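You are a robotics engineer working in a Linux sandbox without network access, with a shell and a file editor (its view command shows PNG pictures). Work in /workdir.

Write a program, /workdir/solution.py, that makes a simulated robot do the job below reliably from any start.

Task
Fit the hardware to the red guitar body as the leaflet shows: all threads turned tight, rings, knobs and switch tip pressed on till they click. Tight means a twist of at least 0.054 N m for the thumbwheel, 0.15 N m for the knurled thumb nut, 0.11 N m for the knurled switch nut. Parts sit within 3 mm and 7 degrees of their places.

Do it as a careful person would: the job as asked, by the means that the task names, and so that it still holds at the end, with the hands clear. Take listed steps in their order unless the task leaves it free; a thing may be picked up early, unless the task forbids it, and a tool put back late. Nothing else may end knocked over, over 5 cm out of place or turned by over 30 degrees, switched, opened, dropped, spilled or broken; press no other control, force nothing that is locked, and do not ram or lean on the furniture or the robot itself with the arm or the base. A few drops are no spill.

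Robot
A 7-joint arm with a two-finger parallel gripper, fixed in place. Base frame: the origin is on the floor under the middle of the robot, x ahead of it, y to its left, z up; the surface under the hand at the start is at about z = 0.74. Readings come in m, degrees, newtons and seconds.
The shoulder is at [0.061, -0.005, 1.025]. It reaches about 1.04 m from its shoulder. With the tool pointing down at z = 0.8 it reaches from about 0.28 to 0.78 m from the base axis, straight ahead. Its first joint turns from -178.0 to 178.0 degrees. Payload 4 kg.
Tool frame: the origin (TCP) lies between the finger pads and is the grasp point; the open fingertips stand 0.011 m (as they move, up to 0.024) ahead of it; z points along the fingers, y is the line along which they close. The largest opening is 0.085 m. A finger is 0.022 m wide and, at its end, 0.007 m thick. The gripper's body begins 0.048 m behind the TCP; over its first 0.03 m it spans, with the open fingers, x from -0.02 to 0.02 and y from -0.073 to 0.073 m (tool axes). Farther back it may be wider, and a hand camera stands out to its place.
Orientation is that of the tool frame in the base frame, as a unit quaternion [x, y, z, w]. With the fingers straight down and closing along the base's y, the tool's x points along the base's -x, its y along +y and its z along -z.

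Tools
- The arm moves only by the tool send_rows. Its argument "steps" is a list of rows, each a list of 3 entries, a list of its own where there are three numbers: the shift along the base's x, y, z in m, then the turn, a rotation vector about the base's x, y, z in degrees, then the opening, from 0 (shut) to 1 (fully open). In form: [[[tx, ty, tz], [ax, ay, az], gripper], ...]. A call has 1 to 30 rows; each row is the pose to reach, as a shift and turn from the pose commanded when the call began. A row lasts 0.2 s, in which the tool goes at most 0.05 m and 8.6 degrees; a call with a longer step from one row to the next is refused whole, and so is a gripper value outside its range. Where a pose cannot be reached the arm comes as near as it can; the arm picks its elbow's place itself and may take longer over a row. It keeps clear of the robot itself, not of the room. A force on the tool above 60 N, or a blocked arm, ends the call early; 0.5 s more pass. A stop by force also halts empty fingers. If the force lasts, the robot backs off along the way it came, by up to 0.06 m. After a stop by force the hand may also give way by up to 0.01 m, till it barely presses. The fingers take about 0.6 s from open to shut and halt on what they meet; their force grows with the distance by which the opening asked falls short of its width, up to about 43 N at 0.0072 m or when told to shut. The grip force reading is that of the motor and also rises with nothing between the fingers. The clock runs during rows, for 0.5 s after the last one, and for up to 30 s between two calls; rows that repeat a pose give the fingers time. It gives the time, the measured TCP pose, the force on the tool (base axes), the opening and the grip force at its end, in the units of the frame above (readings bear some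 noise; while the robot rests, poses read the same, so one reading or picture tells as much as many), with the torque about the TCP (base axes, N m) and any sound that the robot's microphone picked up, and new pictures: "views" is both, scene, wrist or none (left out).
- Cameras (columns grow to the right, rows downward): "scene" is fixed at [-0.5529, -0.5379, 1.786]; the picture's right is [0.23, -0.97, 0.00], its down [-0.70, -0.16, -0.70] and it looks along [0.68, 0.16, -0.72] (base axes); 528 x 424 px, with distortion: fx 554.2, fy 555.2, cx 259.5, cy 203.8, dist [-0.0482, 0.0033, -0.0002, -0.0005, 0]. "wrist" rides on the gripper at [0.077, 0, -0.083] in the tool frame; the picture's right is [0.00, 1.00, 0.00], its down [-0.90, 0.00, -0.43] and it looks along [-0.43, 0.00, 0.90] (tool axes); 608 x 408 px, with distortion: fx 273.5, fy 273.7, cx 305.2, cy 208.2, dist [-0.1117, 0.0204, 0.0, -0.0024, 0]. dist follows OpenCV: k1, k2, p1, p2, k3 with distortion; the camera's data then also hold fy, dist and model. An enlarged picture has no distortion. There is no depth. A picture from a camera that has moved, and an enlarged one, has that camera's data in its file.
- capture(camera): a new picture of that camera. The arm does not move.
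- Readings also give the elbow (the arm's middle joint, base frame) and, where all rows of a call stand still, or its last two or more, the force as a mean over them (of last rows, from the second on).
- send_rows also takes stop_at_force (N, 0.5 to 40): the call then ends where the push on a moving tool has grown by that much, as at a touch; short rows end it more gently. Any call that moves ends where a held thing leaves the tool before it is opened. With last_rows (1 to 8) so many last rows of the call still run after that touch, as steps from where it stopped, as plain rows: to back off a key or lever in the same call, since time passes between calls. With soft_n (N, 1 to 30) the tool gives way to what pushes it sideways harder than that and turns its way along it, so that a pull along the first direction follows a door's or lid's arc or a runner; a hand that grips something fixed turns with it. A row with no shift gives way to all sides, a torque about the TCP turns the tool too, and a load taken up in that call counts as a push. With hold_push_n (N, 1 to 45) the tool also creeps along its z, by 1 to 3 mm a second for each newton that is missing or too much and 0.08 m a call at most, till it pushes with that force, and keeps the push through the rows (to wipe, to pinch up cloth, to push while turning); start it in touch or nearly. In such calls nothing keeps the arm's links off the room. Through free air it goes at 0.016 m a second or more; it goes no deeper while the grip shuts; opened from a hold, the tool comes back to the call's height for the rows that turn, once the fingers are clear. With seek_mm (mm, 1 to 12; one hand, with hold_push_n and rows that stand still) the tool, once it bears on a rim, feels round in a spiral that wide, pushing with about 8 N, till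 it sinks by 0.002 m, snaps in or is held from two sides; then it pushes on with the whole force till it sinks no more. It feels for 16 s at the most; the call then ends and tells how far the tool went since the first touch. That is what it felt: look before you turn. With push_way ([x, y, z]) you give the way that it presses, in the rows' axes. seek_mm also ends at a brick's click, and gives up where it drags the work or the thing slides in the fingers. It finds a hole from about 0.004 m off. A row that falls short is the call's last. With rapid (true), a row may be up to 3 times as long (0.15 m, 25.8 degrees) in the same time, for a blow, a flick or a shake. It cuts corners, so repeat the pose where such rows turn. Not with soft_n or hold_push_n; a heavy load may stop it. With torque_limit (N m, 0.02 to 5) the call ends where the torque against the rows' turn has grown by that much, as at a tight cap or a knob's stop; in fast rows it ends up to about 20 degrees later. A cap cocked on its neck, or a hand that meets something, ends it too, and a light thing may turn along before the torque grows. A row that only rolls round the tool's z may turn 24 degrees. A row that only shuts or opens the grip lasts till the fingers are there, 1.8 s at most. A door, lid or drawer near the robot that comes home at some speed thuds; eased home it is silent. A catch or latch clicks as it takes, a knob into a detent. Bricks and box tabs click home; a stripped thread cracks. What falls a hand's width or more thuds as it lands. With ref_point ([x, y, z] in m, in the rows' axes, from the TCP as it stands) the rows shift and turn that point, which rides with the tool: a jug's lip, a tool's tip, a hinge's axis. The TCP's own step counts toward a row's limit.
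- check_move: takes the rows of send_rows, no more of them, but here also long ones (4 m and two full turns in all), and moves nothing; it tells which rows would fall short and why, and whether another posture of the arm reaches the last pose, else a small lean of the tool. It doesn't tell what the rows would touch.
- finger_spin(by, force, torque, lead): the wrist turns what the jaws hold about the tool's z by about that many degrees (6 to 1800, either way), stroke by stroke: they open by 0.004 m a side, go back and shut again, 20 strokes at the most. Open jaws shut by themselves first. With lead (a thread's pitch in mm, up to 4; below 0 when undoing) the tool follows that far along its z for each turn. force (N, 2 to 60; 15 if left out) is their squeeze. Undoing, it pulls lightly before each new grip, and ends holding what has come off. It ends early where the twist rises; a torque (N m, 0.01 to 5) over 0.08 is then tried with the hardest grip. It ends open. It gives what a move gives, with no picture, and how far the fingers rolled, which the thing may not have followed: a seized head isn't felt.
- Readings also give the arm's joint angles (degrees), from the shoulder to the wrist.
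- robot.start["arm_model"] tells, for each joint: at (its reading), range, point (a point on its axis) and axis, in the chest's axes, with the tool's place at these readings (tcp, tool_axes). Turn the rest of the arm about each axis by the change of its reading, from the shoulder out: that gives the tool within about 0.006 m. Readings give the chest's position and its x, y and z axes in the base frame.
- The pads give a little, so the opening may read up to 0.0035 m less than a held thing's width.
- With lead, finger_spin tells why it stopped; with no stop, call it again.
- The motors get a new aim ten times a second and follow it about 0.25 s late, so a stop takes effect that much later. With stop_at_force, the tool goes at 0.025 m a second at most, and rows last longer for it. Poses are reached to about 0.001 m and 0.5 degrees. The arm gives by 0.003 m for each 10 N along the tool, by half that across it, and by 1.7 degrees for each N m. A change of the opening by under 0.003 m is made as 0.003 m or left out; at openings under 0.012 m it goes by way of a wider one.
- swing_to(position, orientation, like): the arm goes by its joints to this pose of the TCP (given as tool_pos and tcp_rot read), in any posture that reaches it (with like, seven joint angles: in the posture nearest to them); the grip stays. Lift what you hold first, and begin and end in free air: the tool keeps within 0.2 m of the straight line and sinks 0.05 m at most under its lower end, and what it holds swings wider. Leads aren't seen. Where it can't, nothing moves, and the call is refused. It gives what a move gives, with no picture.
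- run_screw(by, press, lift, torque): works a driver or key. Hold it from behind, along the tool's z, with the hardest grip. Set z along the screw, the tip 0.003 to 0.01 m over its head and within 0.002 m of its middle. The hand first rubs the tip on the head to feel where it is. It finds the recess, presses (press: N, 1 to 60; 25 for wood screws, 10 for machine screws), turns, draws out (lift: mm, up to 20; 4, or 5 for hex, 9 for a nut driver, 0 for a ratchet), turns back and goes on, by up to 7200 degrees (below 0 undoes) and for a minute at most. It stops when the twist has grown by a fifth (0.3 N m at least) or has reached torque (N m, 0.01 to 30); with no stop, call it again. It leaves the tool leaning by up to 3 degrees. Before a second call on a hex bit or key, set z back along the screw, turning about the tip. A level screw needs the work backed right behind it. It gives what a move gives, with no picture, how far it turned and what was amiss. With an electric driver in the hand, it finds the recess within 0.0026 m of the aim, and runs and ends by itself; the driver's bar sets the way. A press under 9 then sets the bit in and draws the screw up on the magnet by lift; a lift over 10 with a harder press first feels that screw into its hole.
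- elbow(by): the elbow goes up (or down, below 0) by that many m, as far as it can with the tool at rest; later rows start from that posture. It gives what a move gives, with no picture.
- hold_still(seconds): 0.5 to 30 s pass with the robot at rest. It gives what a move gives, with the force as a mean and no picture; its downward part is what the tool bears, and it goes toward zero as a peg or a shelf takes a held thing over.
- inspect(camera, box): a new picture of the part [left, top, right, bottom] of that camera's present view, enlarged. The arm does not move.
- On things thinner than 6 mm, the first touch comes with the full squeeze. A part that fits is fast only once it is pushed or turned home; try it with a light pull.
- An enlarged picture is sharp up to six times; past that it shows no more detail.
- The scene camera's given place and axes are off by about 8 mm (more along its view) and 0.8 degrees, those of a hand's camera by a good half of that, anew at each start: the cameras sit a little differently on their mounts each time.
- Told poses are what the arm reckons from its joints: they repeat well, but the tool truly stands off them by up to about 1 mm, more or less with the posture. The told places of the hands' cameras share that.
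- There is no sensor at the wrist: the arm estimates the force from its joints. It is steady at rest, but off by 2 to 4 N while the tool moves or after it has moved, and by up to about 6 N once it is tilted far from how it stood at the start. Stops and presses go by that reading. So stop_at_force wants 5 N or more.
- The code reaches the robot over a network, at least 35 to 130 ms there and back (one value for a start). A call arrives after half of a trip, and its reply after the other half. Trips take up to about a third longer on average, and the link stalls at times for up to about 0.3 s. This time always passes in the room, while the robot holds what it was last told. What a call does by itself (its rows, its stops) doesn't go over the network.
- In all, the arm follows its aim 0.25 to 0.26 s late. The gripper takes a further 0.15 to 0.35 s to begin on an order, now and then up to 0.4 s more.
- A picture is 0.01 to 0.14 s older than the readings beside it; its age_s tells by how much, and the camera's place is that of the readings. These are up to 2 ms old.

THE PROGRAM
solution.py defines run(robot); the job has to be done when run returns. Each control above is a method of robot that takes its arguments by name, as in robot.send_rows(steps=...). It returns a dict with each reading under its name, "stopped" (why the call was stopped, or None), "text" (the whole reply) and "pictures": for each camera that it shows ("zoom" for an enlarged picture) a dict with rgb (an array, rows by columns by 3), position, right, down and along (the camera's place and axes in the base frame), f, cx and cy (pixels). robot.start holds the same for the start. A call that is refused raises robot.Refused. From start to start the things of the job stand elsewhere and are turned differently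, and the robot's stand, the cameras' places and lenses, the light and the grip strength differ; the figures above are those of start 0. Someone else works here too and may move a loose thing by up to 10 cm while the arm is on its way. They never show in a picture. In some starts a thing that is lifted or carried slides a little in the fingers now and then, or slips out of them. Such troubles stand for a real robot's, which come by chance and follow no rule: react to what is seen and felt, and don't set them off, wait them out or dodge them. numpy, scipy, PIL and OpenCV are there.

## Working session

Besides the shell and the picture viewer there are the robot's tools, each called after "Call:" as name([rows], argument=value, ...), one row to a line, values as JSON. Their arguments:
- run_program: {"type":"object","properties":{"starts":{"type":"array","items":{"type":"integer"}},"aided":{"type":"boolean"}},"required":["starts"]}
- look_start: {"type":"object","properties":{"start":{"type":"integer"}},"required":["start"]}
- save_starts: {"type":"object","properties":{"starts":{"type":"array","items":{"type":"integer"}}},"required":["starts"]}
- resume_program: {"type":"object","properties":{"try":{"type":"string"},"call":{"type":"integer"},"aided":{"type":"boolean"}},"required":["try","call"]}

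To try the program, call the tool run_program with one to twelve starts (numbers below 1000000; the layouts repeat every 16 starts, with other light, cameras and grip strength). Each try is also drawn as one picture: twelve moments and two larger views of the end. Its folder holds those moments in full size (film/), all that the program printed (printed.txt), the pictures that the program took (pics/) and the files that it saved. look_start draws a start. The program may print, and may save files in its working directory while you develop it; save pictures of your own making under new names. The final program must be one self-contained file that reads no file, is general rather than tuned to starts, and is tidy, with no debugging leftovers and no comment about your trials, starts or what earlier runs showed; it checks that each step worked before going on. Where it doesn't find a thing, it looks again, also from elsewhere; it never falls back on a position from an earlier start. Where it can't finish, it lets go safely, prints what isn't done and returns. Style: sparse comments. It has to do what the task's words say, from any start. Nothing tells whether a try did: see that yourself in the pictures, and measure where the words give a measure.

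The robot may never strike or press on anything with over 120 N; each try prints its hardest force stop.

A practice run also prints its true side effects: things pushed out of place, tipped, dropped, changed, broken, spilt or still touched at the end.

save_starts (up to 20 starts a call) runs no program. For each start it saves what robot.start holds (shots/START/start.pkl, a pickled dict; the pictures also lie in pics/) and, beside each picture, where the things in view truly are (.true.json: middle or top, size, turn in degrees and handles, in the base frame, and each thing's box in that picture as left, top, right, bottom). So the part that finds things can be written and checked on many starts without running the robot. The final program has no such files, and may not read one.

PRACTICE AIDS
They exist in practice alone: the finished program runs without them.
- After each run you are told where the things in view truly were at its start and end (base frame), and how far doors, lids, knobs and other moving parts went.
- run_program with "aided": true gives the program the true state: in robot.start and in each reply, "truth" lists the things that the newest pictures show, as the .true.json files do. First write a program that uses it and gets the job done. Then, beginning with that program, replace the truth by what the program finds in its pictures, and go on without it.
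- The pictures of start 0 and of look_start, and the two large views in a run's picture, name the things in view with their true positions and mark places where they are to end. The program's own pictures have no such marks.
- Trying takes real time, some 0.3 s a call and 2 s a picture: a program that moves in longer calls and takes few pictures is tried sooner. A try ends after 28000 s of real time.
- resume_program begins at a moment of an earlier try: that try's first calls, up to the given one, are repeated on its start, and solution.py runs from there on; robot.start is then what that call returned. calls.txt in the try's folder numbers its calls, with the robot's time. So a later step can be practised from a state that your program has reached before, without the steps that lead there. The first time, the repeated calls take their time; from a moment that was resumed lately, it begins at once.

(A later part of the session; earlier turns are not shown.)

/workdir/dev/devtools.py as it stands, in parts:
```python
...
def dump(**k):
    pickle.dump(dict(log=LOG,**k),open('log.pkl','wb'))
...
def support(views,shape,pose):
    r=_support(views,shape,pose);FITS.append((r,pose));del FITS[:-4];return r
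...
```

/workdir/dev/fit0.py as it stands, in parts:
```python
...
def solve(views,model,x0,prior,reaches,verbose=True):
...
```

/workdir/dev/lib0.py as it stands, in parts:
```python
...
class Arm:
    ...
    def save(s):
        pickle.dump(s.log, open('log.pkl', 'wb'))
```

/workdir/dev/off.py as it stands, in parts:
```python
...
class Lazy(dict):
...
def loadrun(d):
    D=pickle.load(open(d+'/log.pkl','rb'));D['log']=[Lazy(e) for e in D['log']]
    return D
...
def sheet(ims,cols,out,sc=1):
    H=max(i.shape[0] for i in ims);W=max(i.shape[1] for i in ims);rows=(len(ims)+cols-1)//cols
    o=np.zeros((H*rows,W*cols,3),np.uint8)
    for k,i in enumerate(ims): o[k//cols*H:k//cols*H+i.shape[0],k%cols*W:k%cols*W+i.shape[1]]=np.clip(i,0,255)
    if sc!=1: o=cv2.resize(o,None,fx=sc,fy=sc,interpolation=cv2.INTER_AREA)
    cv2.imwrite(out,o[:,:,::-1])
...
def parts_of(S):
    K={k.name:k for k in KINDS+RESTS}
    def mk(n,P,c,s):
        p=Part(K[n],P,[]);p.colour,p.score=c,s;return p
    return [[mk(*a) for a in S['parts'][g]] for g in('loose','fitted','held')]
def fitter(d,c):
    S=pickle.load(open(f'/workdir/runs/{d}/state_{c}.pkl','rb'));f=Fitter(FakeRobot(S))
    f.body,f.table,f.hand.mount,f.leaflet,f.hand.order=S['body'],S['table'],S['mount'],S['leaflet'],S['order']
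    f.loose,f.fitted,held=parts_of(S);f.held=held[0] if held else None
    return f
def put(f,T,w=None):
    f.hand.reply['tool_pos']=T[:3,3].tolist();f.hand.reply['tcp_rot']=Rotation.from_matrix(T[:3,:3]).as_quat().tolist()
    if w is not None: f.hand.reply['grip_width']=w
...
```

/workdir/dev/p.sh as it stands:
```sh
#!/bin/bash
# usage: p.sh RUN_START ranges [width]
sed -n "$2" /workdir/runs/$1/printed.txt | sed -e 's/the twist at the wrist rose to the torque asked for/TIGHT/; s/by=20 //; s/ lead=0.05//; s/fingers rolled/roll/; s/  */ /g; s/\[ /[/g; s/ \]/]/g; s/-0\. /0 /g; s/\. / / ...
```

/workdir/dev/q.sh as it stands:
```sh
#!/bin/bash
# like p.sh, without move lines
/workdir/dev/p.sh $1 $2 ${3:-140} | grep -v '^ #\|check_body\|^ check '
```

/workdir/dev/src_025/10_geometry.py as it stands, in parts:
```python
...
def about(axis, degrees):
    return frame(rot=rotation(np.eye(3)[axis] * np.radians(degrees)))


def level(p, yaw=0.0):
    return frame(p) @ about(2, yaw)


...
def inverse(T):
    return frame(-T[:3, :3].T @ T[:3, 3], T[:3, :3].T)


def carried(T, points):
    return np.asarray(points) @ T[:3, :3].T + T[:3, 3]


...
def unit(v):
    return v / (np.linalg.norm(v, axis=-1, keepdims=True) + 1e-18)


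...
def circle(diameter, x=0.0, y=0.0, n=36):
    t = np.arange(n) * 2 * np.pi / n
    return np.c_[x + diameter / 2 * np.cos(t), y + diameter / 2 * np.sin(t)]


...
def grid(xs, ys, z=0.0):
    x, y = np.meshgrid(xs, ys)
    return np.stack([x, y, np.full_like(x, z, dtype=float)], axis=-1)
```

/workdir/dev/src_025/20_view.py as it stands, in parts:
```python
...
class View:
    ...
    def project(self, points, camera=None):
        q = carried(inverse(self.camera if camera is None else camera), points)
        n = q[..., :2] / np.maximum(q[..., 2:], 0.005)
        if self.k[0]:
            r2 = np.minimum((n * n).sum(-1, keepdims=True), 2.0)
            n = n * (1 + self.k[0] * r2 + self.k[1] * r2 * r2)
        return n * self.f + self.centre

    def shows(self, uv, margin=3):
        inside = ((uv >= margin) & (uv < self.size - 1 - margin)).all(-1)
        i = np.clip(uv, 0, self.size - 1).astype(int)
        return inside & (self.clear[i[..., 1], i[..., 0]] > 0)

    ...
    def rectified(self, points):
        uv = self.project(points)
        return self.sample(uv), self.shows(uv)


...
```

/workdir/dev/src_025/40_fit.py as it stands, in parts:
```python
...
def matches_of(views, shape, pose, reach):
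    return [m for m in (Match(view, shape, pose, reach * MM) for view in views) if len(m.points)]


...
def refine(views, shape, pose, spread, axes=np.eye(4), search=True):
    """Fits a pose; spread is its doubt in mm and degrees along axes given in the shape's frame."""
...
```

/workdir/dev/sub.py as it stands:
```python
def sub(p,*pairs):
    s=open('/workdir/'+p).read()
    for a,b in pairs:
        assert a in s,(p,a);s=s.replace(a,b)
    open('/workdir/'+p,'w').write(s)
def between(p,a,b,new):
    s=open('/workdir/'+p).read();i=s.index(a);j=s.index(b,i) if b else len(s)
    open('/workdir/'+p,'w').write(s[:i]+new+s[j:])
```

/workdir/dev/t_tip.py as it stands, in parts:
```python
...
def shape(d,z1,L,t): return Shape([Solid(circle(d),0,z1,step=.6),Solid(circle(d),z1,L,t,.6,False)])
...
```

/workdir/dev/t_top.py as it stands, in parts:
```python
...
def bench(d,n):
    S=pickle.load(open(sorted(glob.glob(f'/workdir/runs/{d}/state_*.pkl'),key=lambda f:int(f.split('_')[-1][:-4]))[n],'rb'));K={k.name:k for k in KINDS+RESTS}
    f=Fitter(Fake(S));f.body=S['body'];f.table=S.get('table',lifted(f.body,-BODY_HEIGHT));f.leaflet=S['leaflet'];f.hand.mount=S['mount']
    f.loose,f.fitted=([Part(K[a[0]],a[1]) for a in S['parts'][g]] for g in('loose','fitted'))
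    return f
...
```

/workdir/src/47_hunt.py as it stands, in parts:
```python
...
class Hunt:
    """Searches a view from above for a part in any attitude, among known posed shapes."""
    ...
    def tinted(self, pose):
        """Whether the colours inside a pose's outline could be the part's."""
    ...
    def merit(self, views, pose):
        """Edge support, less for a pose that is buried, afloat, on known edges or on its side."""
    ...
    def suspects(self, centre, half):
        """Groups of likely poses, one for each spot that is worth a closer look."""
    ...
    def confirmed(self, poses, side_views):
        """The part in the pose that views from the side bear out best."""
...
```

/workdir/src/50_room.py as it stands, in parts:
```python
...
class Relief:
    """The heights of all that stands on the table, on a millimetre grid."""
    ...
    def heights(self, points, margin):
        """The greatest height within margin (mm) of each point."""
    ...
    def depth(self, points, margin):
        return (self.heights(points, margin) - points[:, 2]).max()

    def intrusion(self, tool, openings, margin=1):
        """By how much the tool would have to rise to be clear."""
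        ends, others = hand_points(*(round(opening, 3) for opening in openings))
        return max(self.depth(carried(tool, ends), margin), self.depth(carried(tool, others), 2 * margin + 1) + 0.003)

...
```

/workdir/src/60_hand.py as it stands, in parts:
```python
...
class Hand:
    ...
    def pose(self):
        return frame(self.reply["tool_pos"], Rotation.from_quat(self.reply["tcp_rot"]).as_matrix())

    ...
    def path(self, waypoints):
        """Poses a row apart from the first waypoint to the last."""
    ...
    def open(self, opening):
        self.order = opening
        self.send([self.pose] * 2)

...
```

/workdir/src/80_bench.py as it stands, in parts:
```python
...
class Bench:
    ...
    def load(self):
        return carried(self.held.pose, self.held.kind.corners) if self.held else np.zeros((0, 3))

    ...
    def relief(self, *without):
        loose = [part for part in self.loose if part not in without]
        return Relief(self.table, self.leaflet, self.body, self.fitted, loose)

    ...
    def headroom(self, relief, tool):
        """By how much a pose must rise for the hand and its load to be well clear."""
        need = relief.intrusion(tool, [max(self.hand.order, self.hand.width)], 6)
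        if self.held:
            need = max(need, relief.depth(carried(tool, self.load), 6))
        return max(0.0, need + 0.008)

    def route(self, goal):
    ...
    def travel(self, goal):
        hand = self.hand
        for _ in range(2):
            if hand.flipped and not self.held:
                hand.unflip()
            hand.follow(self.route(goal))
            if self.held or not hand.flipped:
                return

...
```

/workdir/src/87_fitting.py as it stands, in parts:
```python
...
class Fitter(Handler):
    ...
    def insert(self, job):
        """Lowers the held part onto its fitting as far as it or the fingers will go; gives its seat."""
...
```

View /workdir/v/a.png

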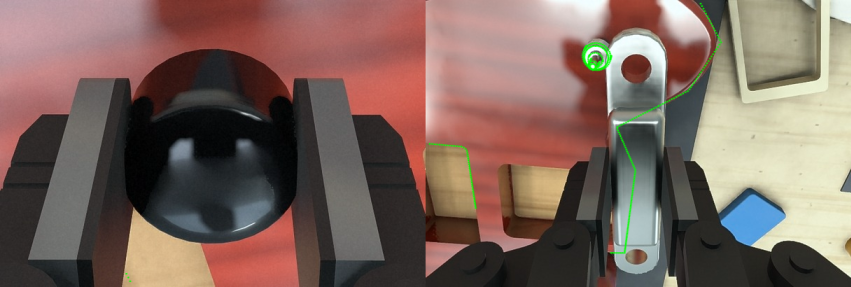

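```bash
cd /workdir
python3 - <<'E'
import sys;sys.path.insert(0,'dev')
from sub import *
sub('src/80_bench.py',('''        need = relief.intrusion(tool, [max(self.hand.order, self.hand.width)], 6)
        if self.held:
            need = max(need, relief.depth(carried(tool, self.load), 6))
        return max(0.0, need + 0.008)
''','''        hand = self.hand
        if self.held:
            need = max(relief.intrusion(tool, [hand.width], 6), relief.depth(carried(tool, self.load), 6)) + 0.01
        else:
            need = relief.intrusion(tool, np.linspace(*sorted((hand.order, hand.width)), 3), 6) + 0.022
        return max(0.0, need)
'''))
E
for x in 2:435 3:11 5:261 7:64; do s=${x%:*}; n=${x#*:}; echo "-- $s"; dev/q.sh 029_start$s "$n,$((n+45))p" 125 | grep -v 'found \[\]' | head -16; done
```

```text
-- 2
DROP bridge [1.2 74.1] from 102
 suspect n=20 top=0.99 score=0.80 at [0.4 77.8 49.2] z.up=-1.00
 [997] hunt [0.5 78.3 0] found [('bridge', '[0.5 77.8 55.6] rot[178.7 20.5 -1.6]', 0.8)]
 FOUND score 0.80 tilt 179 true [0.5 77.9 53] tilt 0 off 4
 [997] scan [1 73.9 0] found [('bridge', '[0.5 77.8 55.6] rot[178.7 20.5 -1.6]', 0.8)]
 [1000] watch [0.1 77.6 55.6] rot[178.7 20.6 -0.4] sup 0.88
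 [1001] approach bridge final=False risk=0.0 cost=17.1 tilt=0 width=12 open=23 held=[36 0 14.7]
 [1005] grasp w=12.9 g=49
 suspect n=20 top=0.54 score=0.24 at [-229.4 2.3 3.7] z.up=-0.25
 suspect n=3 top=0.56 score=0.40 at [-165.1 171.2 4.1] z.up=-1.00
 suspect n=6 top=0.56 score=0.48 at [-111.5 171.2 1.3] z.up=0.12
 suspect n=18 top=0.56 score=0.24 at [-229 8.1 3.6] z.up=-0.25
 suspect n=19 top=0.68 score=0.25 at [-227.6 -4.1 41.2] z.up=0.06
 suspect n=13 top=0.67 score=0.27 at [-236 13.4 43.2] z.up=-0.79
 suspect n=2 top=0.50 score=0.23 at [-237.4 19.5 50.3] z.up=-0.60
 suspect n=9 top=0.68 score=0.53 at [1.5 172.2 0.7] z.up=0.28
-- 3
DROP bridge [196 -10.6] from 58
 suspect n=3 top=0.64 score=0.33 at [270.9 -17 9.6] z.up=-1.00
 suspect n=1 top=0.63 score=0.24 at [186.1 -85.1 4] z.up=0.02
 suspect n=16 top=0.58 score=0.39 at [215.6 -11.3 10.7] z.up=-0.03
 suspect n=13 top=0.63 score=0.42 at [226.8 -8.1 9.5] z.up=1.00
 suspect n=5 top=0.60 score=0.35 at [200.2 -7.3 3] z.up=1.00
 suspect n=18 top=0.59 score=0.43 at [199.7 -6.7 2.4] z.up=0.25
 suspect n=6 top=0.65 score=0.35 at [267.4 -18.2 7.7] z.up=0.99
 suspect n=10 top=0.55 score=0.30 at [199.4 -11.9 11.1] z.up=-0.03
 suspect n=3 top=0.69 score=0.36 at [271.2 -17.9 9.2] z.up=-1.00
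 suspect n=16 top=0.60 score=0.37 at [212.9 -12.2 17.2] z.up=-0.01
 suspect n=1 top=0.57 score=0.21 at [187 71.9 4.5] z.up=-1.00
 suspect n=15 top=0.62 score=0.30 at [253.2 -194.9 8.5] z.up=-0.97
 suspect n=5 top=0.61 score=0.32 at [238.3 -204.2 3.5] z.up=0.05
 suspect n=3 top=0.54 score=0.24 at [200.2 83.5 6.5] z.up=1.00
 suspect n=16 top=0.71 score=0.34 at [81 -206 -2] z.up=0.40
-- 5
DROP bridge [-200.1 -90.3] from 114
 suspect n=16 top=0.65 score=0.37 at [-226.9 -22.3 63.1] z.up=-0.57
 suspect n=1 top=0.61 score=0.39 at [-252.1 -73.1 6.1] z.up=0.99
 suspect n=17 top=0.73 score=0.47 at [-118.2 -204.4 4.6] z.up=0.02
 suspect n=19 top=0.63 score=0.43 at [-242.9 -16.5 5.7] z.up=1.00
 suspect n=1 top=0.51 score=0.00 at [-224 4 53.5] z.up=1.00
 suspect n=7 top=0.66 score=0.44 at [-247.1 -71.3 9.3] z.up=-0.99
 suspect n=11 top=0.65 score=0.40 at [-253.3 -203.8 2.7] z.up=-1.00
 suspect n=2 top=0.60 score=0.37 at [-307 -203.3 7.4] z.up=1.00
 suspect n=1 top=0.61 score=0.38 at [-251.1 -72 8] z.up=0.06
 suspect n=3 top=0.55 score=0.39 at [-250.5 -74.4 9.3] z.up=-1.00
 suspect n=20 top=0.84 score=0.73 at [-243.6 -76.8 8.7] z.up=-0.69
 [776] hunt [-246.9 -75.5 0] found [('bridge', '[-248.1 -75.6 13.1] rot[22.5 131.5 -5.3]', 0.73)]
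 FOUND score 0.73 tilt 133 true [-243 -77 9] tilt 129 off 1
 [776] scan [-360 -90 0] found [('bridge', '[-248.1 -75.6 13.1] rot[22.5 131.5 -5.3]', 0.73)]
 [779] watch [-248.4 -75.4 13.5] rot[22.1 128.7 -5.7] sup 0.91
-- 7
DROP bridge [-212.9 -78.7] from 95
 suspect n=18 top=0.63 score=0.28 at [-229.1 -7.2 49.6] z.up=0.09
 suspect n=3 top=0.65 score=0.50 at [-130.7 -203.2 8.1] z.up=0.11
 suspect n=10 top=0.69 score=0.46 at [-256.7 -204.9 4.1] z.up=0.07
 suspect n=4 top=0.68 score=0.61 at [-258.7 -81.9 7] z.up=-0.01
 suspect n=3 top=0.59 score=0.43 at [-311.3 -204.2 6.5] z.up=0.04
 suspect n=17 top=0.66 score=0.00 at [-225.4 -19.4 52.9] z.up=1.00
 suspect n=15 top=0.66 score=0.25 at [-229.7 -16.7 29.5] z.up=0.04
 suspect n=13 top=0.70 score=0.29 at [-236.4 -3.3 48.6] z.up=-0.78
 suspect n=4 top=0.67 score=0.61 at [-258.7 -81.9 6.9] z.up=-0.01
 suspect n=11 top=0.63 score=0.33 at [-49.6 -205.7 1.3] z.up=0.11
 suspect n=15 top=0.75 score=0.38 at [-387.5 -203.7 7.3] z.up=0.07
 suspect n=4 top=0.54 score=0.34 at [-418.9 -204 6.4] z.up=0.09
 suspect n=17 top=0.65 score=0.49 at [73.8 171.1 8.6] z.up=0.10
 suspect n=3 top=0.61 score=0.56 at [45.5 170.1 5.1] z.up=0.13
 suspect n=19 top=0.60 score=0.33 at [-330.3 -9.4 -0.7] z.up=0.56
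```

```bash
cd /workdir; cat > dev/hunts.py <<'E'
exec(open('/workdir/dev/off.py').read())
KN={k.name:k for k in KINDS}
def hunts(d):
    """(kind, bench, at, top entry, side pairs, truth of the missing part or None)"""
    L=loadrun(d)['log'];out=[]
    for i,e in enumerate(L):
        if e['tag']!='hunt': continue
        V=[]
        for x in L[i+1:i+8]:
            if x['tag']=='hunt' or x['by']!=('hunt' if V else 'h') and not(not V and x['by'] in('_h','hunt')): break
            V.append(x)
        if not V: continue
        S=e['state'];loose,fitted,held=parts_of(S);kind=KN[e['kind']]
        T=[t for x in V+L[max(0,i-2):i] if 'truth' in x for t in x['truth'] if t[0].endswith(kind.name) and all(np.linalg.norm(p.middle-t[1])>.012 for p in loose+fitted if p.kind is kind)]
        out.append(dict(run=os.path.basename(d),call=e['call'],kind=kind,S=S,loose=loose,fitted=fitted,at=e['at'],top=V[0],sides=[V[j:j+2] for j in range(1,len(V)-1,2)],truth=T[0] if T else None))
    return out
def setup(h):
    S=h['S'];relief=Relief(S['table'],S['leaflet'],S['body'],h['fitted'],h['loose']);x,y,yaw,half=h['at']
    spot=carried(S['table'],[x,y,0]);spot[2]=relief.heights(spot,0)
    known=[(p.kind.shape,p.pose) for p in h['loose']+h['fitted']]+[(BODY_FEATURES,S['body'])]
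    return Hunt(h['top']['view'],h['kind'],relief,known),spot,half
def off(h):
    if h['truth'] is None: return 999
    return np.abs(carried(inverse(h['S']['table']),h['truth'][1])[:2]-h['at'][:2]).max()*1e3
E
cat > dev/t_x.py <<'E'
exec(open('/workdir/dev/hunts.py').read())
ims=[]
for s,c0 in((2,1005),(3,30),(5,640),(7,150)):
    H=[h for h in hunts(f'runs/029_start{s}') if h['kind'] is BRIDGE and h['call']>c0]
    near=[h for h in H if off(h)<h['at'][3]*1e3]
    print(s,len(H),[(h['call'],round(off(h)),h['at'][3],len(h['sides'])) for h in near][:7],next((carried(inverse(h['S']['table']),h['truth'][1])*1e3,h['truth'][2:]) for h in H if h['truth']))
    h=(near or H)[0];ims+=[e['view'].rgb for e in [h['top']]+(h['sides'] or [[h['top']]*2])[0]]
sheet(ims,3,'v/a.png',.7)
E
timeout 300 python3 dev/t_x.py
```

```text
2 16 [(1026, 8, 0.065, 1), (1058, 62, 0.065, 0), (1065, 8, 0.065, 1), (1075, 8, 0.065, 1)] (array([-204.56,   52.25,   53.  ]), (-134.0, 90))
3 18 [(61, 21, 0.065, 3), (83, 23, 0.065, 2), (115, 21, 0.065, 2), (131, 21, 0.065, 3), (194, 23, 0.065, 2), (210, 23, 0.065, 1)] (array([216.57, -10.03,   6.  ]), (-142.0, 90))
5 16 [(678, 43, 0.065, 2), (721, 63, 0.065, 3), (742, 43, 0.065, 1), (753, 43, 0.065, 1), (767, 4, 0.025, 1), (793, 6, 0.025, 1), (806, 7, 0.025, 1)] (array([-242.95,  -76.97,    9.  ]), (23.0, 129))
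7 18 [(166, 45, 0.065, 1), (192, 58, 0.065, 3), (213, 45, 0.065, 1), (224, 45, 0.065, 1)] (array([-258.43,  -81.83,    6.01]), (-122.0, 90))
```

View /workdir/v/a.png

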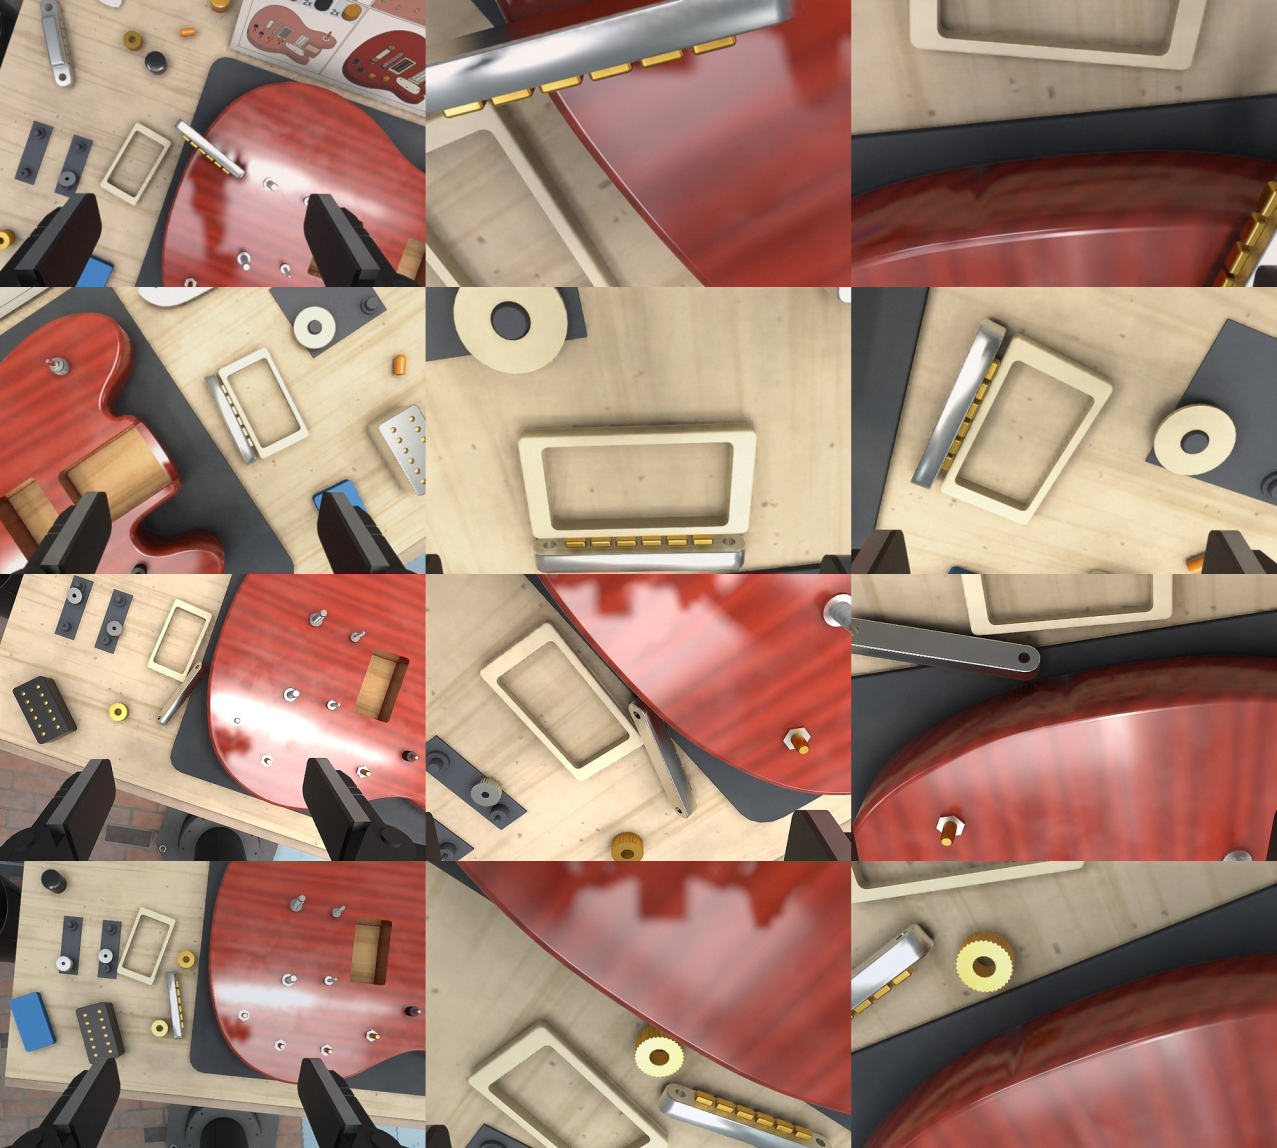

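```bash
cd /workdir; cat >> dev/hunts.py <<'E'
def marked(view,shape,pose):
    im=np.ascontiguousarray(view.rgb).copy()
    for m in matches_of([view],shape,pose,.7):
        hit=m.weight*(np.abs(m.offset)<max(1.,.35*MM*m.scale))
        for u,h in zip(view.project(carried(pose,m.points)),hit): cv2.circle(im,tuple(int(a) for a in np.round(u*16)),12,(0,255,0) if h>.5 else (255,0,255),-1,cv2.LINE_AA,4)
    return im
def true_pose(h,V):
    """best fit near the truth's centre and tilt"""
    kind=h['kind'];_,c,yaw,tilt=h['truth'];best=[]
    for a in range(0,360,90):
      for s in(1,-1):
        P=level(c,yaw+a)@about(1,s*tilt)@inverse(kind.middle)
        P=refine(V,kind.shape,P,(.6,.6,.6,3,3,1.5),kind.middle);best.append((support(V,kind.shape,P),P))
    return max(best,key=lambda b:b[0])
E
cat > dev/t_x.py <<'E'
exec(open('/workdir/dev/hunts.py').read())
ims=[]
for s,c in((7,192),(3,61)):
    h=[h for h in hunts(f'runs/029_start{s}') if h['call']==c][0]
    for pair in h['sides']:
        V=[e['view'] for e in [h['top']]+pair];sc,P=true_pose(h,V);print(s,sc,[round(float(support([v],BRIDGE.shape,P)),2) for v in V])
        for v in V[1:]:
            uv=v.project(carried(P,BRIDGE.corners))
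            if v.shows(uv).mean()>.9:
                m=uv.mean(0).round().astype(int);r=int(np.ptp(uv,axis=0).max()/2+15);M=np.float32([[250/r,0,250-m[0]*250/r],[0,250/r,250-m[1]*250/r]])
                ims.append(cv2.warpAffine(marked(v,BRIDGE.shape,P),M,(500,500)))
sheet(ims[:6],3,'v/a.png',.9)
E
timeout 300 python3 dev/t_x.py
```

```text
7 0.682225898277661 [0.66, 0.0, 0.8]
7 0.6899464376813633 [0.47, 0.78, 0.82]
7 0.6285457682405782 [0.64, 0.0, 0.56]
3 0.5838740017607844 [0.58, 0.54, 0.67]
3 0.705463537205913 [0.57, 0.84, 0.83]
3 0.7790242895563656 [0.63, 0.86, 0.85]
```

View /workdir/v/a.png

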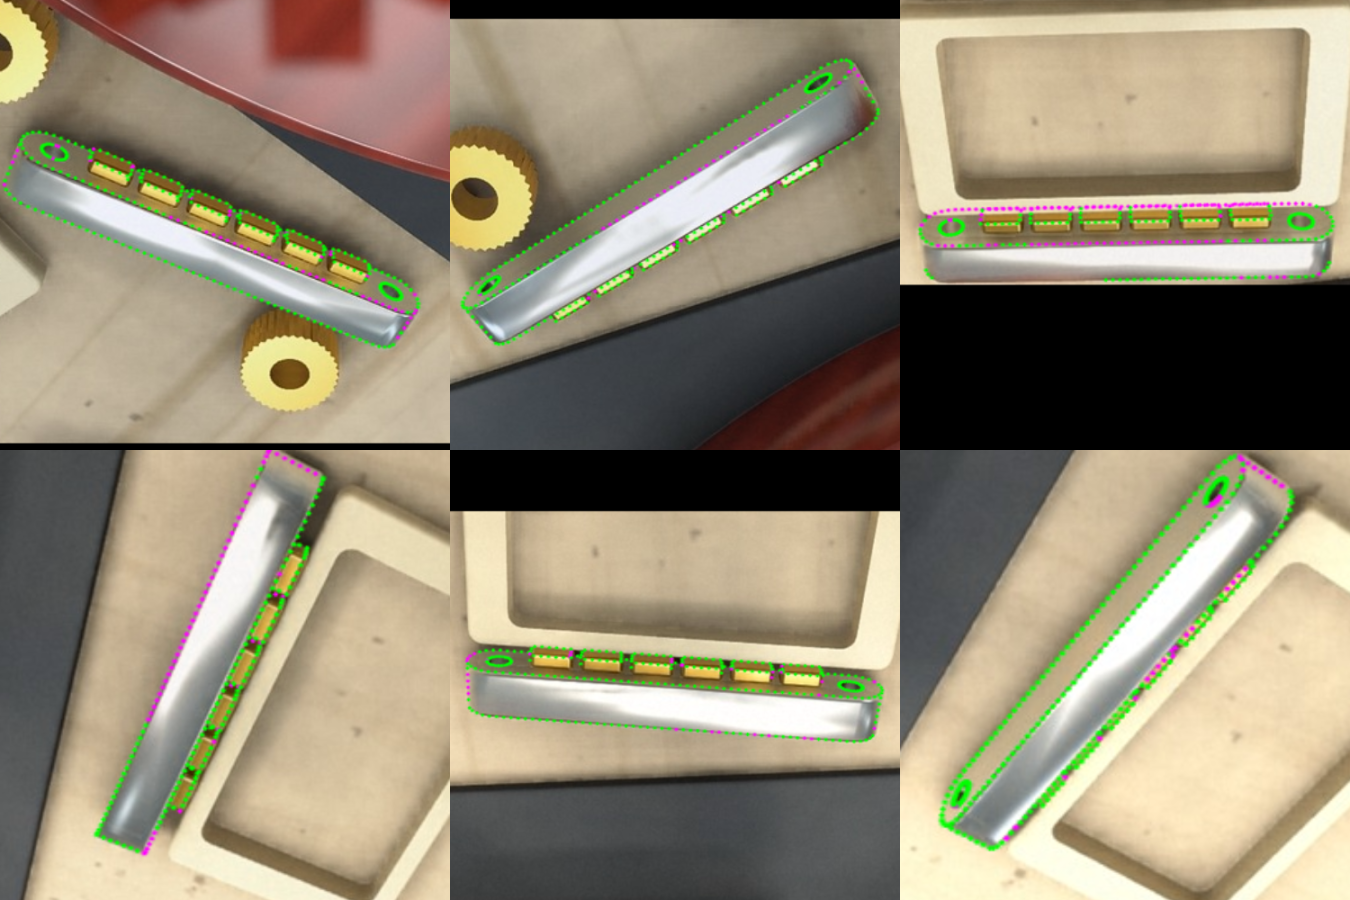

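```bash
cd /workdir; cat > dev/mkcases.py <<'E'
# usage: mkcases.py RUNPREFIX -> v/cases_PREFIX.pkl
exec(open('/workdir/dev/hunts.py').read())
C=[]
for d in sorted(glob.glob(f'/workdir/runs/{sys.argv[1]}_start*')):
    seen={}
    for h in hunts(d):
        pos=off(h)<h['at'][3]*1e3-3
        key=(h['kind'].name,tuple(np.round(np.array(h['truth'][1])*100)) if pos else None,h['at'][3])
        seen[key]=seen.get(key,0)+1
        if seen[key]>(1 if pos else 2) or not pos and not h['sides']: continue
        h['pos']=pos;h['kind']=h['kind'].name;h['top']=dict(h['top']);h['sides']=[[dict(e) for e in p] for p in h['sides']];del h['loose'],h['fitted'];C.append(h)
pickle.dump(C,open(f'/workdir/v/cases_{sys.argv[1]}.pkl','wb'))
from collections import Counter
print(Counter((h['kind'],bool(h['pos'])) for h in C))
E
cat > dev/bench.py <<'E'
# usage: bench.py PREFIX kind[,kind] [all]
import os;os.environ['OMP_NUM_THREADS']=os.environ['OPENBLAS_NUM_THREADS']='1'
exec(open('/workdir/dev/hunts.py').read());cv2.setNumThreads(1)
def case(h):
    h=dict(h);h['kind']=KN[h['kind']];h['loose'],h['fitted'],_=parts_of(h['S']);h['top']=Lazy(h['top']);h['sides']=[[Lazy(e) for e in p] for p in h['sides']];return h
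def sight_gap(H,pose,c):
    m=carried(pose,UP*H.kind.height/2);u=unit(np.array(c)-H.eye);d=m-c;return np.linalg.norm(d-u*(d@u))*1e3
def aim(pair):
    A=sum(np.eye(3)-np.outer(u,u) for u,_ in pair);return np.linalg.solve(A,sum((np.eye(3)-np.outer(u,u))@p for u,p in pair))
def one(i):
    h=case(CASES[i]);t=time.time();H,spot,half=setup(h);G=list(islice(H.suspects(spot,half),5));kind=h['kind']
    out=dict(i=i,id=f"{h['run'][9:]}:{h['call']}",kind=kind.name,pos=h['pos'],half=half,rank=None,neg=[],score=None,n=len(G))
    if h['pos']:
        _,c,yaw,tilt=h['truth'];out['tilt']=tilt
        out['rank']=next((k for k,g in enumerate(G) if sight_gap(H,g[0],c)<8),None)
    for pair in h['sides']:
        V=[e['view'] for e in pair];P=aim([(v.camera[:3,2]+v.camera[:3,:3]@np.r_[(v.size/2-v.centre)/v.f,0],v.camera[:3,3]) for v in V] and [(unit(v.camera[:3,:3]@np.r_[(v.size/2-v.centre)/v.f,1]),v.camera[:3,3]) for v in V])
        k=min(range(len(G)),key=lambda k:sight_gap(H,G[k][0],P),default=None)
        if k is None or sight_gap(H,G[k][0],P)>25: continue
        if k==out['rank'] and out['score'] is not None: continue
        p=H.confirmed(G[k],V)
        if h['truth'] and np.linalg.norm(p.middle-h['truth'][1])<.012:
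            a=np.degrees(np.arccos(np.clip(p.pose[2,2],-1,1)));b=h['truth'][3]
            if kind.reversible: a,b=min(a,180-a),min(b,180-b)
            if out['score'] is None or p.score>out['score']: out.update(score=p.score,err=np.linalg.norm(p.middle-h['truth'][1])*1e3,dt=a-b,tilt=h['truth'][3])
        else: out['neg'].append(round(float(p.score),2))
    out['t']=time.time()-t;return out
CASES=pickle.load(open(f'/workdir/v/cases_{sys.argv[1]}.pkl','rb')) if len(sys.argv)>1 else []
if __name__=='__main__':
    from multiprocessing import Pool
    I=[i for i,h in enumerate(CASES) if sys.argv[2]=='any' or h['kind'] in sys.argv[2].split(',')]
    with Pool(2) as P: R=P.map(one,I,1)
    for k in sorted({r['kind'] for r in R}):
        Q=[r for r in R if r['kind']==k];good=[];bad=[]
        for r in Q:
            if not r['pos']: continue
            ok=r['rank']==0 and r['score'] is not None and r['score']>.65 and r['err']<2.5 and abs(r['dt'])<12
            if ok: good.append(r['score'])
            else: bad.append(f"[{r['i']}]{r['id']} h{r['half']*1e3:.0f} t{r['tilt']} r{r['rank']}"+(f" s{r['score']:.2f} e{r['err']:.0f} d{r['dt']:.0f}" if r['score'] is not None else ''))
        N=sorted(sum((r['neg'] for r in Q),[]))[::-1]
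        print(f"{k}: good {len(good)} (min {min(good,default=0):.2f} med {np.median(good or [0]):.2f}) t={np.mean([r['t'] for r in Q]):.0f}s neg {len(N)} {N[:5]}\n   ",'; '.join(bad))
E
timeout 500 python3 dev/mkcases.py 029; ls -la v/cases_029.pkl
```

```text
Counter({('tailpiece', True): 30, ('bridge', True): 25, ('pickup', True): 21, ('switch washer', True): 18, ('switch tip', False): 17, ('knob', False): 13, ('switch nut', False): 9, ('bridge', False): 9, ('pickguard', True): 9, ('tailpiece', False): 8, ('ring', True): 6, ('pad', True): 6, ('switch washer', False): 5, ('thumb nut', True): 4, ('thumbwheel', True): 4, ('pickup', False): 3, ('thumb nut', False): 3, ('thumbwheel', False): 2, ('ring', False): 1, ('pad', False): 1})
-rw-r--r-- 1 agent agent 29311368 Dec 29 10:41 v/cases_029.pkl
```

```bash
cd /workdir; time timeout 3000 python3 dev/bench.py 029 any > v/b0.txt 2>&1; cat v/b0.txt
```

```text
Still running in the background as job /tmp/bash_jobs.1000/590da2f345cf (pid 4737).
```

```bash
cd /workdir; dev/p.sh 029_start4 86,112p 125 | grep -v check_body; echo; dev/q.sh 029_start9 227,262p 125; echo; dev/q.sh 029_start0 495,525p 125
```

```text
DROP switch tip [42.1 -35.8] from 108
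 [225] scan [42.6 -36 0] found []
 [229] scan [42.6 -36 70] found []
 [234] scan [42.6 -36 -70] found []
 suspect n=20 top=0.66 score=0.78 at [43.1 -18.9 30.7] z.up=0.03
 [243] hunt [42.6 -36 0] found [('switch tip', '[40.6 -10.5 30.4] rot[55.9 74.6 -57.9]', 0.78)]
 FOUND score 0.78 tilt 88 no truth
 [243] approach FAILED sup [0.76, 0.64]
Setback: the switch tip cannot be gripped where it seems to lie.
 suspect n=20 top=0.85 score=0.77 at [43 -19 30.7] z.up=0.03
 [261] hunt [45.7 -17.4 0] found [('switch tip', '[40.5 -10.6 30.5] rot[56.4 74.9 -57.8]', 0.77)]
 FOUND score 0.77 tilt 89 no truth
 [261] scan [43.1 -18.9 0] found [('switch tip', '[40.5 -10.6 30.5] rot[56.4 74.9 -57.8]', 0.77)]
 [261] approach FAILED sup [0.75, 0.83]
Setback: the switch tip cannot be gripped where it seems to lie.
 suspect n=20 top=0.85 score=0.78 at [43 -19 30.6] z.up=0.03
 [279] hunt [45.8 -17.4 0] found [('switch tip', '[40.6 -10.6 30.3] rot[56.3 74.6 -58.1]', 0.78)]
 FOUND score 0.78 tilt 88 no truth
 [279] scan [43 -19 0] found [('switch tip', '[40.6 -10.6 30.3] rot[56.3 74.6 -58.1]', 0.78)]
 [279] approach FAILED sup [0.75, 0.82]
Setback: the switch tip cannot be gripped where it seems to lie.
 suspect n=20 top=0.83 score=0.80 at [43.1 -19 30.6] z.up=0.02
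 [297] hunt [45.9 -17.4 0] found [('switch tip', '[40.6 -10.6 30.4] rot[56.3 75.1 -57.7]', 0.8)]

DROP switch tip [129.3 79.7] from 120
 suspect n=20 top=0.58 score=0.00 at [139.3 196.1 7.7] z.up=-1.00
 [584] hunt [135.9 208.5 0] found []
 [584] scan [129 80.1 0] found []
 suspect n=19 top=0.56 score=0.00 at [130.5 193 10.3] z.up=-0.05
 [601] hunt [138 209.3 70] found []
 [601] scan [129 80.1 70] found []
 suspect n=20 top=0.86 score=0.76 at [159.8 35.4 8.5] z.up=-0.01
 [616] hunt [160.1 34.5 -70] found [('switch tip', '[154.7 42.5 8.5] rot[42.5 82.9 -42.3]', 0.76)]
 FOUND score 0.76 tilt 90 no truth
 [616] scan [129 80.1 -70] found [('switch tip', '[154.7 42.5 8.5] rot[42.5 82.9 -42.3]', 0.76)]
 [616] approach FAILED sup [0.77, 0.87]
Setback: the switch tip cannot be gripped where it seems to lie.
 suspect n=20 top=0.85 score=0.62 at [159.8 35.4 8.5] z.up=-0.01
 [634] hunt [159.7 35.4 0] found [('switch tip', '[154.8 42.5 8.5] rot[42.7 82.8 -42.5]', 0.62)]
 FOUND score 0.62 tilt 90 no truth
 [634] scan [159.8 35.4 0] found [('switch tip', '[154.8 42.5 8.5] rot[42.7 82.8 -42.5]', 0.62)]
 [634] approach FAILED sup [0.63, 0.87]
Setback: the switch tip cannot be gripped where it seems to lie.
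 suspect n=20 top=0.86 score=0.62 at [159.9 35.5 8.6] z.up=-0.00
 [652] hunt [159.7 35.1 0] found [('switch tip', '[154.8 42.6 8.6] rot[42.3 82.6 -42.3]', 0.62)]
 FOUND score 0.62 tilt 90 no truth
 [652] scan [159.8 35.4 0] found [('switch tip', '[154.8 42.6 8.6] rot[42.3 82.6 -42.3]', 0.62)]
 [652] approach FAILED sup [0.63, 0.88]
Setback: the switch tip cannot be gripped where it seems to lie.
 suspect n=20 top=0.86 score=0.73 at [159.7 35.4 8.3] z.up=-0.00
 [670] hunt [159.6 35.2 0] found [('switch tip', '[154.6 42.5 8.3] rot[42.1 82.8 -42]', 0.73)]
 FOUND score 0.73 tilt 90 no truth

DROP pickup [-221.1 14.7] from 119
 suspect n=20 top=0.79 score=0.57 at [-226.1 98.2 15.3] z.up=-1.00
 [1267] hunt [-226.2 99.5 0] found []
 [1267] scan [-191.6 22.9 0] found []
 suspect n=20 top=0.79 score=0.62 at [-226 98.1 15] z.up=-1.00
 [1281] hunt [-226.4 98.8 70] found [('pickup', '[-226.1 97.8 25.8] rot[-88.2 155.4 1.6]', 0.62)]
 FOUND score 0.62 tilt 178 true [-226 98.8 15] tilt 0 off 1
 [1281] scan [-191.6 22.9 70] found [('pickup', '[-226.1 97.8 25.8] rot[-88.2 155.4 1.6]', 0.62)]
 [1281] approach FAILED sup [0.73, 0.85]
Setback: the pickup cannot be gripped where it seems to lie.
 suspect n=20 top=0.73 score=0.59 at [-226.2 98.2 15.3] z.up=-1.00
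 [1299] hunt [-225.9 98.6 0] found []
 [1299] scan [-226 98.1 0] found []
 suspect n=20 top=0.69 score=0.63 at [-226.1 98.2 15.1] z.up=-1.00
 [1313] hunt [-226.2 98.4 70] found [('pickup', '[-226.3 98 25.9] rot[-88.2 155.3 1.4]', 0.63)]
 FOUND score 0.63 tilt 178 true [-226 98.8 15] tilt 0 off 1
 [1313] scan [-226 98.1 70] found [('pickup', '[-226.3 98 25.9] rot[-88.2 155.3 1.4]', 0.63)]
 [1313] approach FAILED sup [0.74, 0.8]
Setback: the pickup cannot be gripped where it seems to lie.
 suspect n=20 top=0.74 score=0.56 at [-226.2 98.2 15.2] z.up=-1.00
 [1331] hunt [-226.1 98.4 0] found []
 [1331] scan [-226.1 98.2 0] found []
 suspect n=20 top=0.72 score=0.60 at [-226.1 98.2 15.2] z.up=-1.00
 [1345] hunt [-226.2 98.6 70] found [('pickup', '[-226.2 97.9 25.9] rot[-88 155.7 1.9]', 0.6)]
 FOUND score 0.60 tilt 178 true [-226 98.8 15] tilt 0 off 1
 [1345] scan [-226.1 98.2 70] found [('pickup', '[-226.2 97.9 25.9] rot[-88 155.7 1.9]', 0.6)]
 [1345] approach FAILED sup [0.7, 0.78]
Setback: the pickup cannot be gripped where it seems to lie.
```

```bash
cd /workdir; cat v/b0.txt; cat /tmp/bash_jobs.1000/590da2f345cf/stderr
```

```text
bridge: good 14 (min 0.73 med 0.83) t=10s neg 17 [0.88, 0.56, 0.51, 0.5, 0.49]
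    [74]2:664 h65 t90 r0 s0.58 e3 d12; [81]2:988 h25 t0 r0 s0.78 e4 d179; [82]2:1026 h65 t90 rNone; [84]3:61 h65 t90 rNone s0.47 e2 d21; [118]4:1237 h25 t90 r0 s0.51 e2 d3; [128]5:678 h65 t129 rNone; [132]5:848 h25 t139 r0 s0.42 e3 d-25; [143]7:166 h65 t90 rNone; [182]9:366 h25 t84 r0 s0.45 e2 d-8; [183]9:403 h65 t84 r0 s0.48 e3 d30; [193]9:1365 h65 t90 r0 s0.61 e1 d-1
knob: good 0 (min 0.00 med 0.00) t=3s neg 16 [0.92, 0.9, 0.9, 0.89, 0.88]
    
pad: good 5 (min 0.81 med 0.89) t=4s neg 0 []
    [11]0:1065 h65 t90 r0 s0.55 e2 d-6
pickguard: good 9 (min 0.77 med 0.80) t=7s neg 0 []
    
pickup: good 1 (min 0.67 med 0.67) t=6s neg 3 [0.67, 0.63, 0.41]
    [14]0:1258 h25 t0 r0 s0.57 e1 d178; [27]1:749 h25 t6 r0 s0.65 e1 d168; [28]1:817 h65 t180 r0 s0.63 e1 d-2; [43]10:490 h25 t0 r0 s0.55 e0 d179; [92]3:626 h25 t0 r0 s0.73 e1 d179; [93]3:672 h65 t90 r0 s0.62 e1 d0; [103]4:99 h25 t0 r0 s0.66 e1 d178; [104]4:146 h65 t90 r0 s0.64 e1 d0; [126]5:516 h25 t0 r0 s0.64 e1 d178; [139]5:1278 h25 t0 r0 s0.69 e0 d178; [140]5:1305 h25 t0 r0 s0.67 e1 d177; [157]8:49 h25 t0 r0 s0.69 e1 d178; [158]8:97 h65 t90 r0 s0.62 e1 d-0; [166]8:508 h25 t0 r0 s0.63 e1 d180; [167]8:553 h65 t90 r0 s0.62 e0 d-0; [173]8:1144 h25 t0 r0 s0.58 e1 d178; [176]8:1366 h25 t0 r0 s0.76 e1 d178; [177]9:51 h25 t0 r0 s0.67 e1 d178; [178]9:97 h65 t90 r0 s0.60 e1 d-0; [181]9:247 h25 t0 r0 s0.71 e0 d178
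ring: good 6 (min 0.86 med 0.88) t=7s neg 1 [0.91]
    
switch nut: good 0 (min 0.00 med 0.00) t=3s neg 11 [0.95, 0.88, 0.88, 0.86, 0.85]
    
switch tip: good 0 (min 0.00 med 0.00) t=3s neg 17 [0.95, 0.93, 0.88, 0.88, 0.87]
    
switch washer: good 18 (min 0.76 med 0.90) t=3s neg 6 [0.85, 0.52, 0.52, 0.48, 0.45]
    
tailpiece: good 24 (min 0.71 med 0.87) t=9s neg 10 [0.91, 0.87, 0.81, 0.6, 0.58]
    [32]1:1131 h65 t90 rNone s0.50 e7 d3; [38]10:273 h65 t90 r0 s0.61 e2 d1; [62]2:129 h25 t90 rNone; [63]2:132 h65 t90 r0 s0.51 e1 d-1; [65]2:230 h65 t90 rNone; [190]9:1120 h65 t90 r1 s0.64 e1 d-0
thumb nut: good 4 (min 0.74 med 0.80) t=2s neg 3 [0.92, 0.89, 0.81]
    
thumbwheel: good 4 (min 0.74 med 0.75) t=2s neg 2 [0.88, 0.87]
    

real	9m50.402s
user	18m45.539s
sys	0m40.413s
```

```bash
cd /workdir; cat > dev/t_case.py <<'E'
# usage: t_case.py PREFIX i j k  -> overlay of the true pose
A=__import__('sys').argv[2:];__name__='x';exec(open('/workdir/dev/bench.py').read());ims=[]
def crop(v,im,P,kind,n=420):
    uv=v.project(carried(P,kind.corners));m=uv.mean(0);r=np.ptp(uv,axis=0).max()/2+15;k=n/2/r
    return cv2.warpAffine(im,np.float32([[k,0,n/2-m[0]*k],[0,k,n/2-m[1]*k]]),(n,n))
for i in A:
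    h=case(CASES[int(i)]);H,spot,half=setup(h);kind=h['kind']
    V=max(([e['view'] for e in [h['top']]+pair] for pair in h['sides']),key=lambda V:sum(v.shows(v.project(h['truth'][1])) for v in V),default=[h['top']['view']])
    sc,P=true_pose(h,V);print(i,kind.name,h['truth'][3],round(sc,2),[round(float(support([v],kind.shape,P)),2) for v in V],'merit',round(H.merit(V,P),2),round(H.merit(V[:1],P),2),H.tinted(P))
    ims+=[crop(v,marked(v,kind.shape,P),P,kind) for v in (V+V+V)[:3]]
sheet(ims,3,'/workdir/v/a.png',.9)
E
timeout 200 python3 dev/t_case.py 029 157 43 158
```

```text
157 pickup 0 0.65 [0.49, 0.66, 0.8] merit 0.65 0.49 True
43 pickup 0 0.55 [0.36, 0.62, 0.64] merit 0.55 0.36 True
158 pickup 90 0.24 [0.36, 0.25, 0.19] merit 0.03 0.16 True
```

View /workdir/v/a.png

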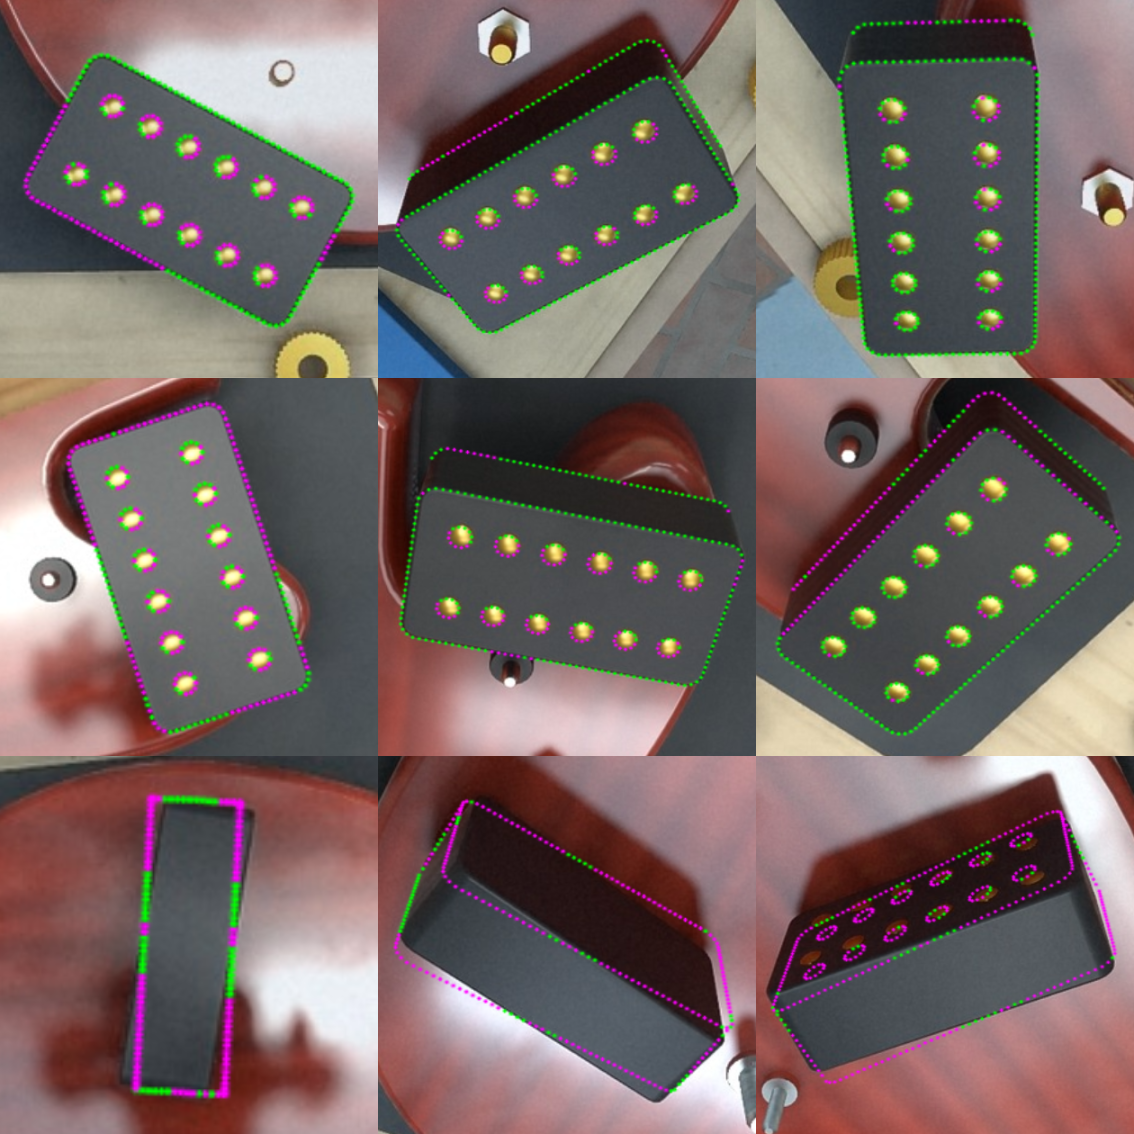

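```bash
cd /workdir; cat > dev/t_carve.py <<'E'
exec(open('/workdir/dev/off.py').read())
xs,ys=np.arange(-.25,.21,.001),np.arange(-.18,.18,.001);n=np.zeros((len(ys),len(xs)));m=n.copy();tab=np.zeros((len(ys)+80,len(xs),3));tn=np.zeros(tab.shape[:2])
for s in(1,2,3,5,7,10):
    d=f'029_start{s}';c=int(sorted(glob.glob(f'runs/{d}/state_*'))[0].split('_')[-1][:-4]);f=fitter(d,c)
    G=carried(f.body,grid(xs,ys,-.015));G2=carried(f.body,grid(xs,np.arange(-.22,.22,.001)[:len(ys)+80],-.044))
    for e in loadrun('runs/'+d)['log']:
        if 'pic' not in e or e['by'] not in('scan','h','_h','hunt','survey'): continue
        v=e['view'];rgb,seen=v.rectified(G);r,g,b=rgb.transpose(2,0,1)
        n+=seen;m+=seen*(r<1.08*b)*(r<110)*(r>25)
        if e['by'] in('scan','survey'): rgb,seen=v.rectified(G2);tab+=rgb*seen[...,None];tn+=seen
F=m/np.maximum(n,1);np.save('v/carve.npy',F)
im=cv2.resize(np.uint8(np.clip(F*900,0,255)),None,fx=3,fy=3,interpolation=cv2.INTER_LINEAR);im=cv2.cvtColor(im,cv2.COLOR_GRAY2BGR)
cv2.polylines(im,[np.int32((BODY_OUTLINE+(250,180))*3+1)],True,(0,0,255),1);cv2.imwrite('v/a.png',im[::-1])
T=tab/np.maximum(tn,1)[...,None];g=T.mean(2)
for name,prof,o in(('x',np.median(np.r_[g[60:100],g[340:375]],0),-250),('y',np.median(np.c_[g[:,25:50],g[:,410:435]],1),-220)):
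    d=np.abs(np.diff(prof));print(name,[(i+o+.5,int(d[i])) for i in range(1,len(d)-1) if d[i]>5 and d[i]>=d[i-1] and d[i]>=d[i+1]])
E
timeout 560 python3 dev/t_carve.py
```

```text
x [(-235.5, 41), (193.5, 37)]
y [(-208.5, 25), (-200.5, 5), (-197.5, 19), (-165.5, 49), (104.5, 5), (165.5, 34), (175.5, 12)]
```

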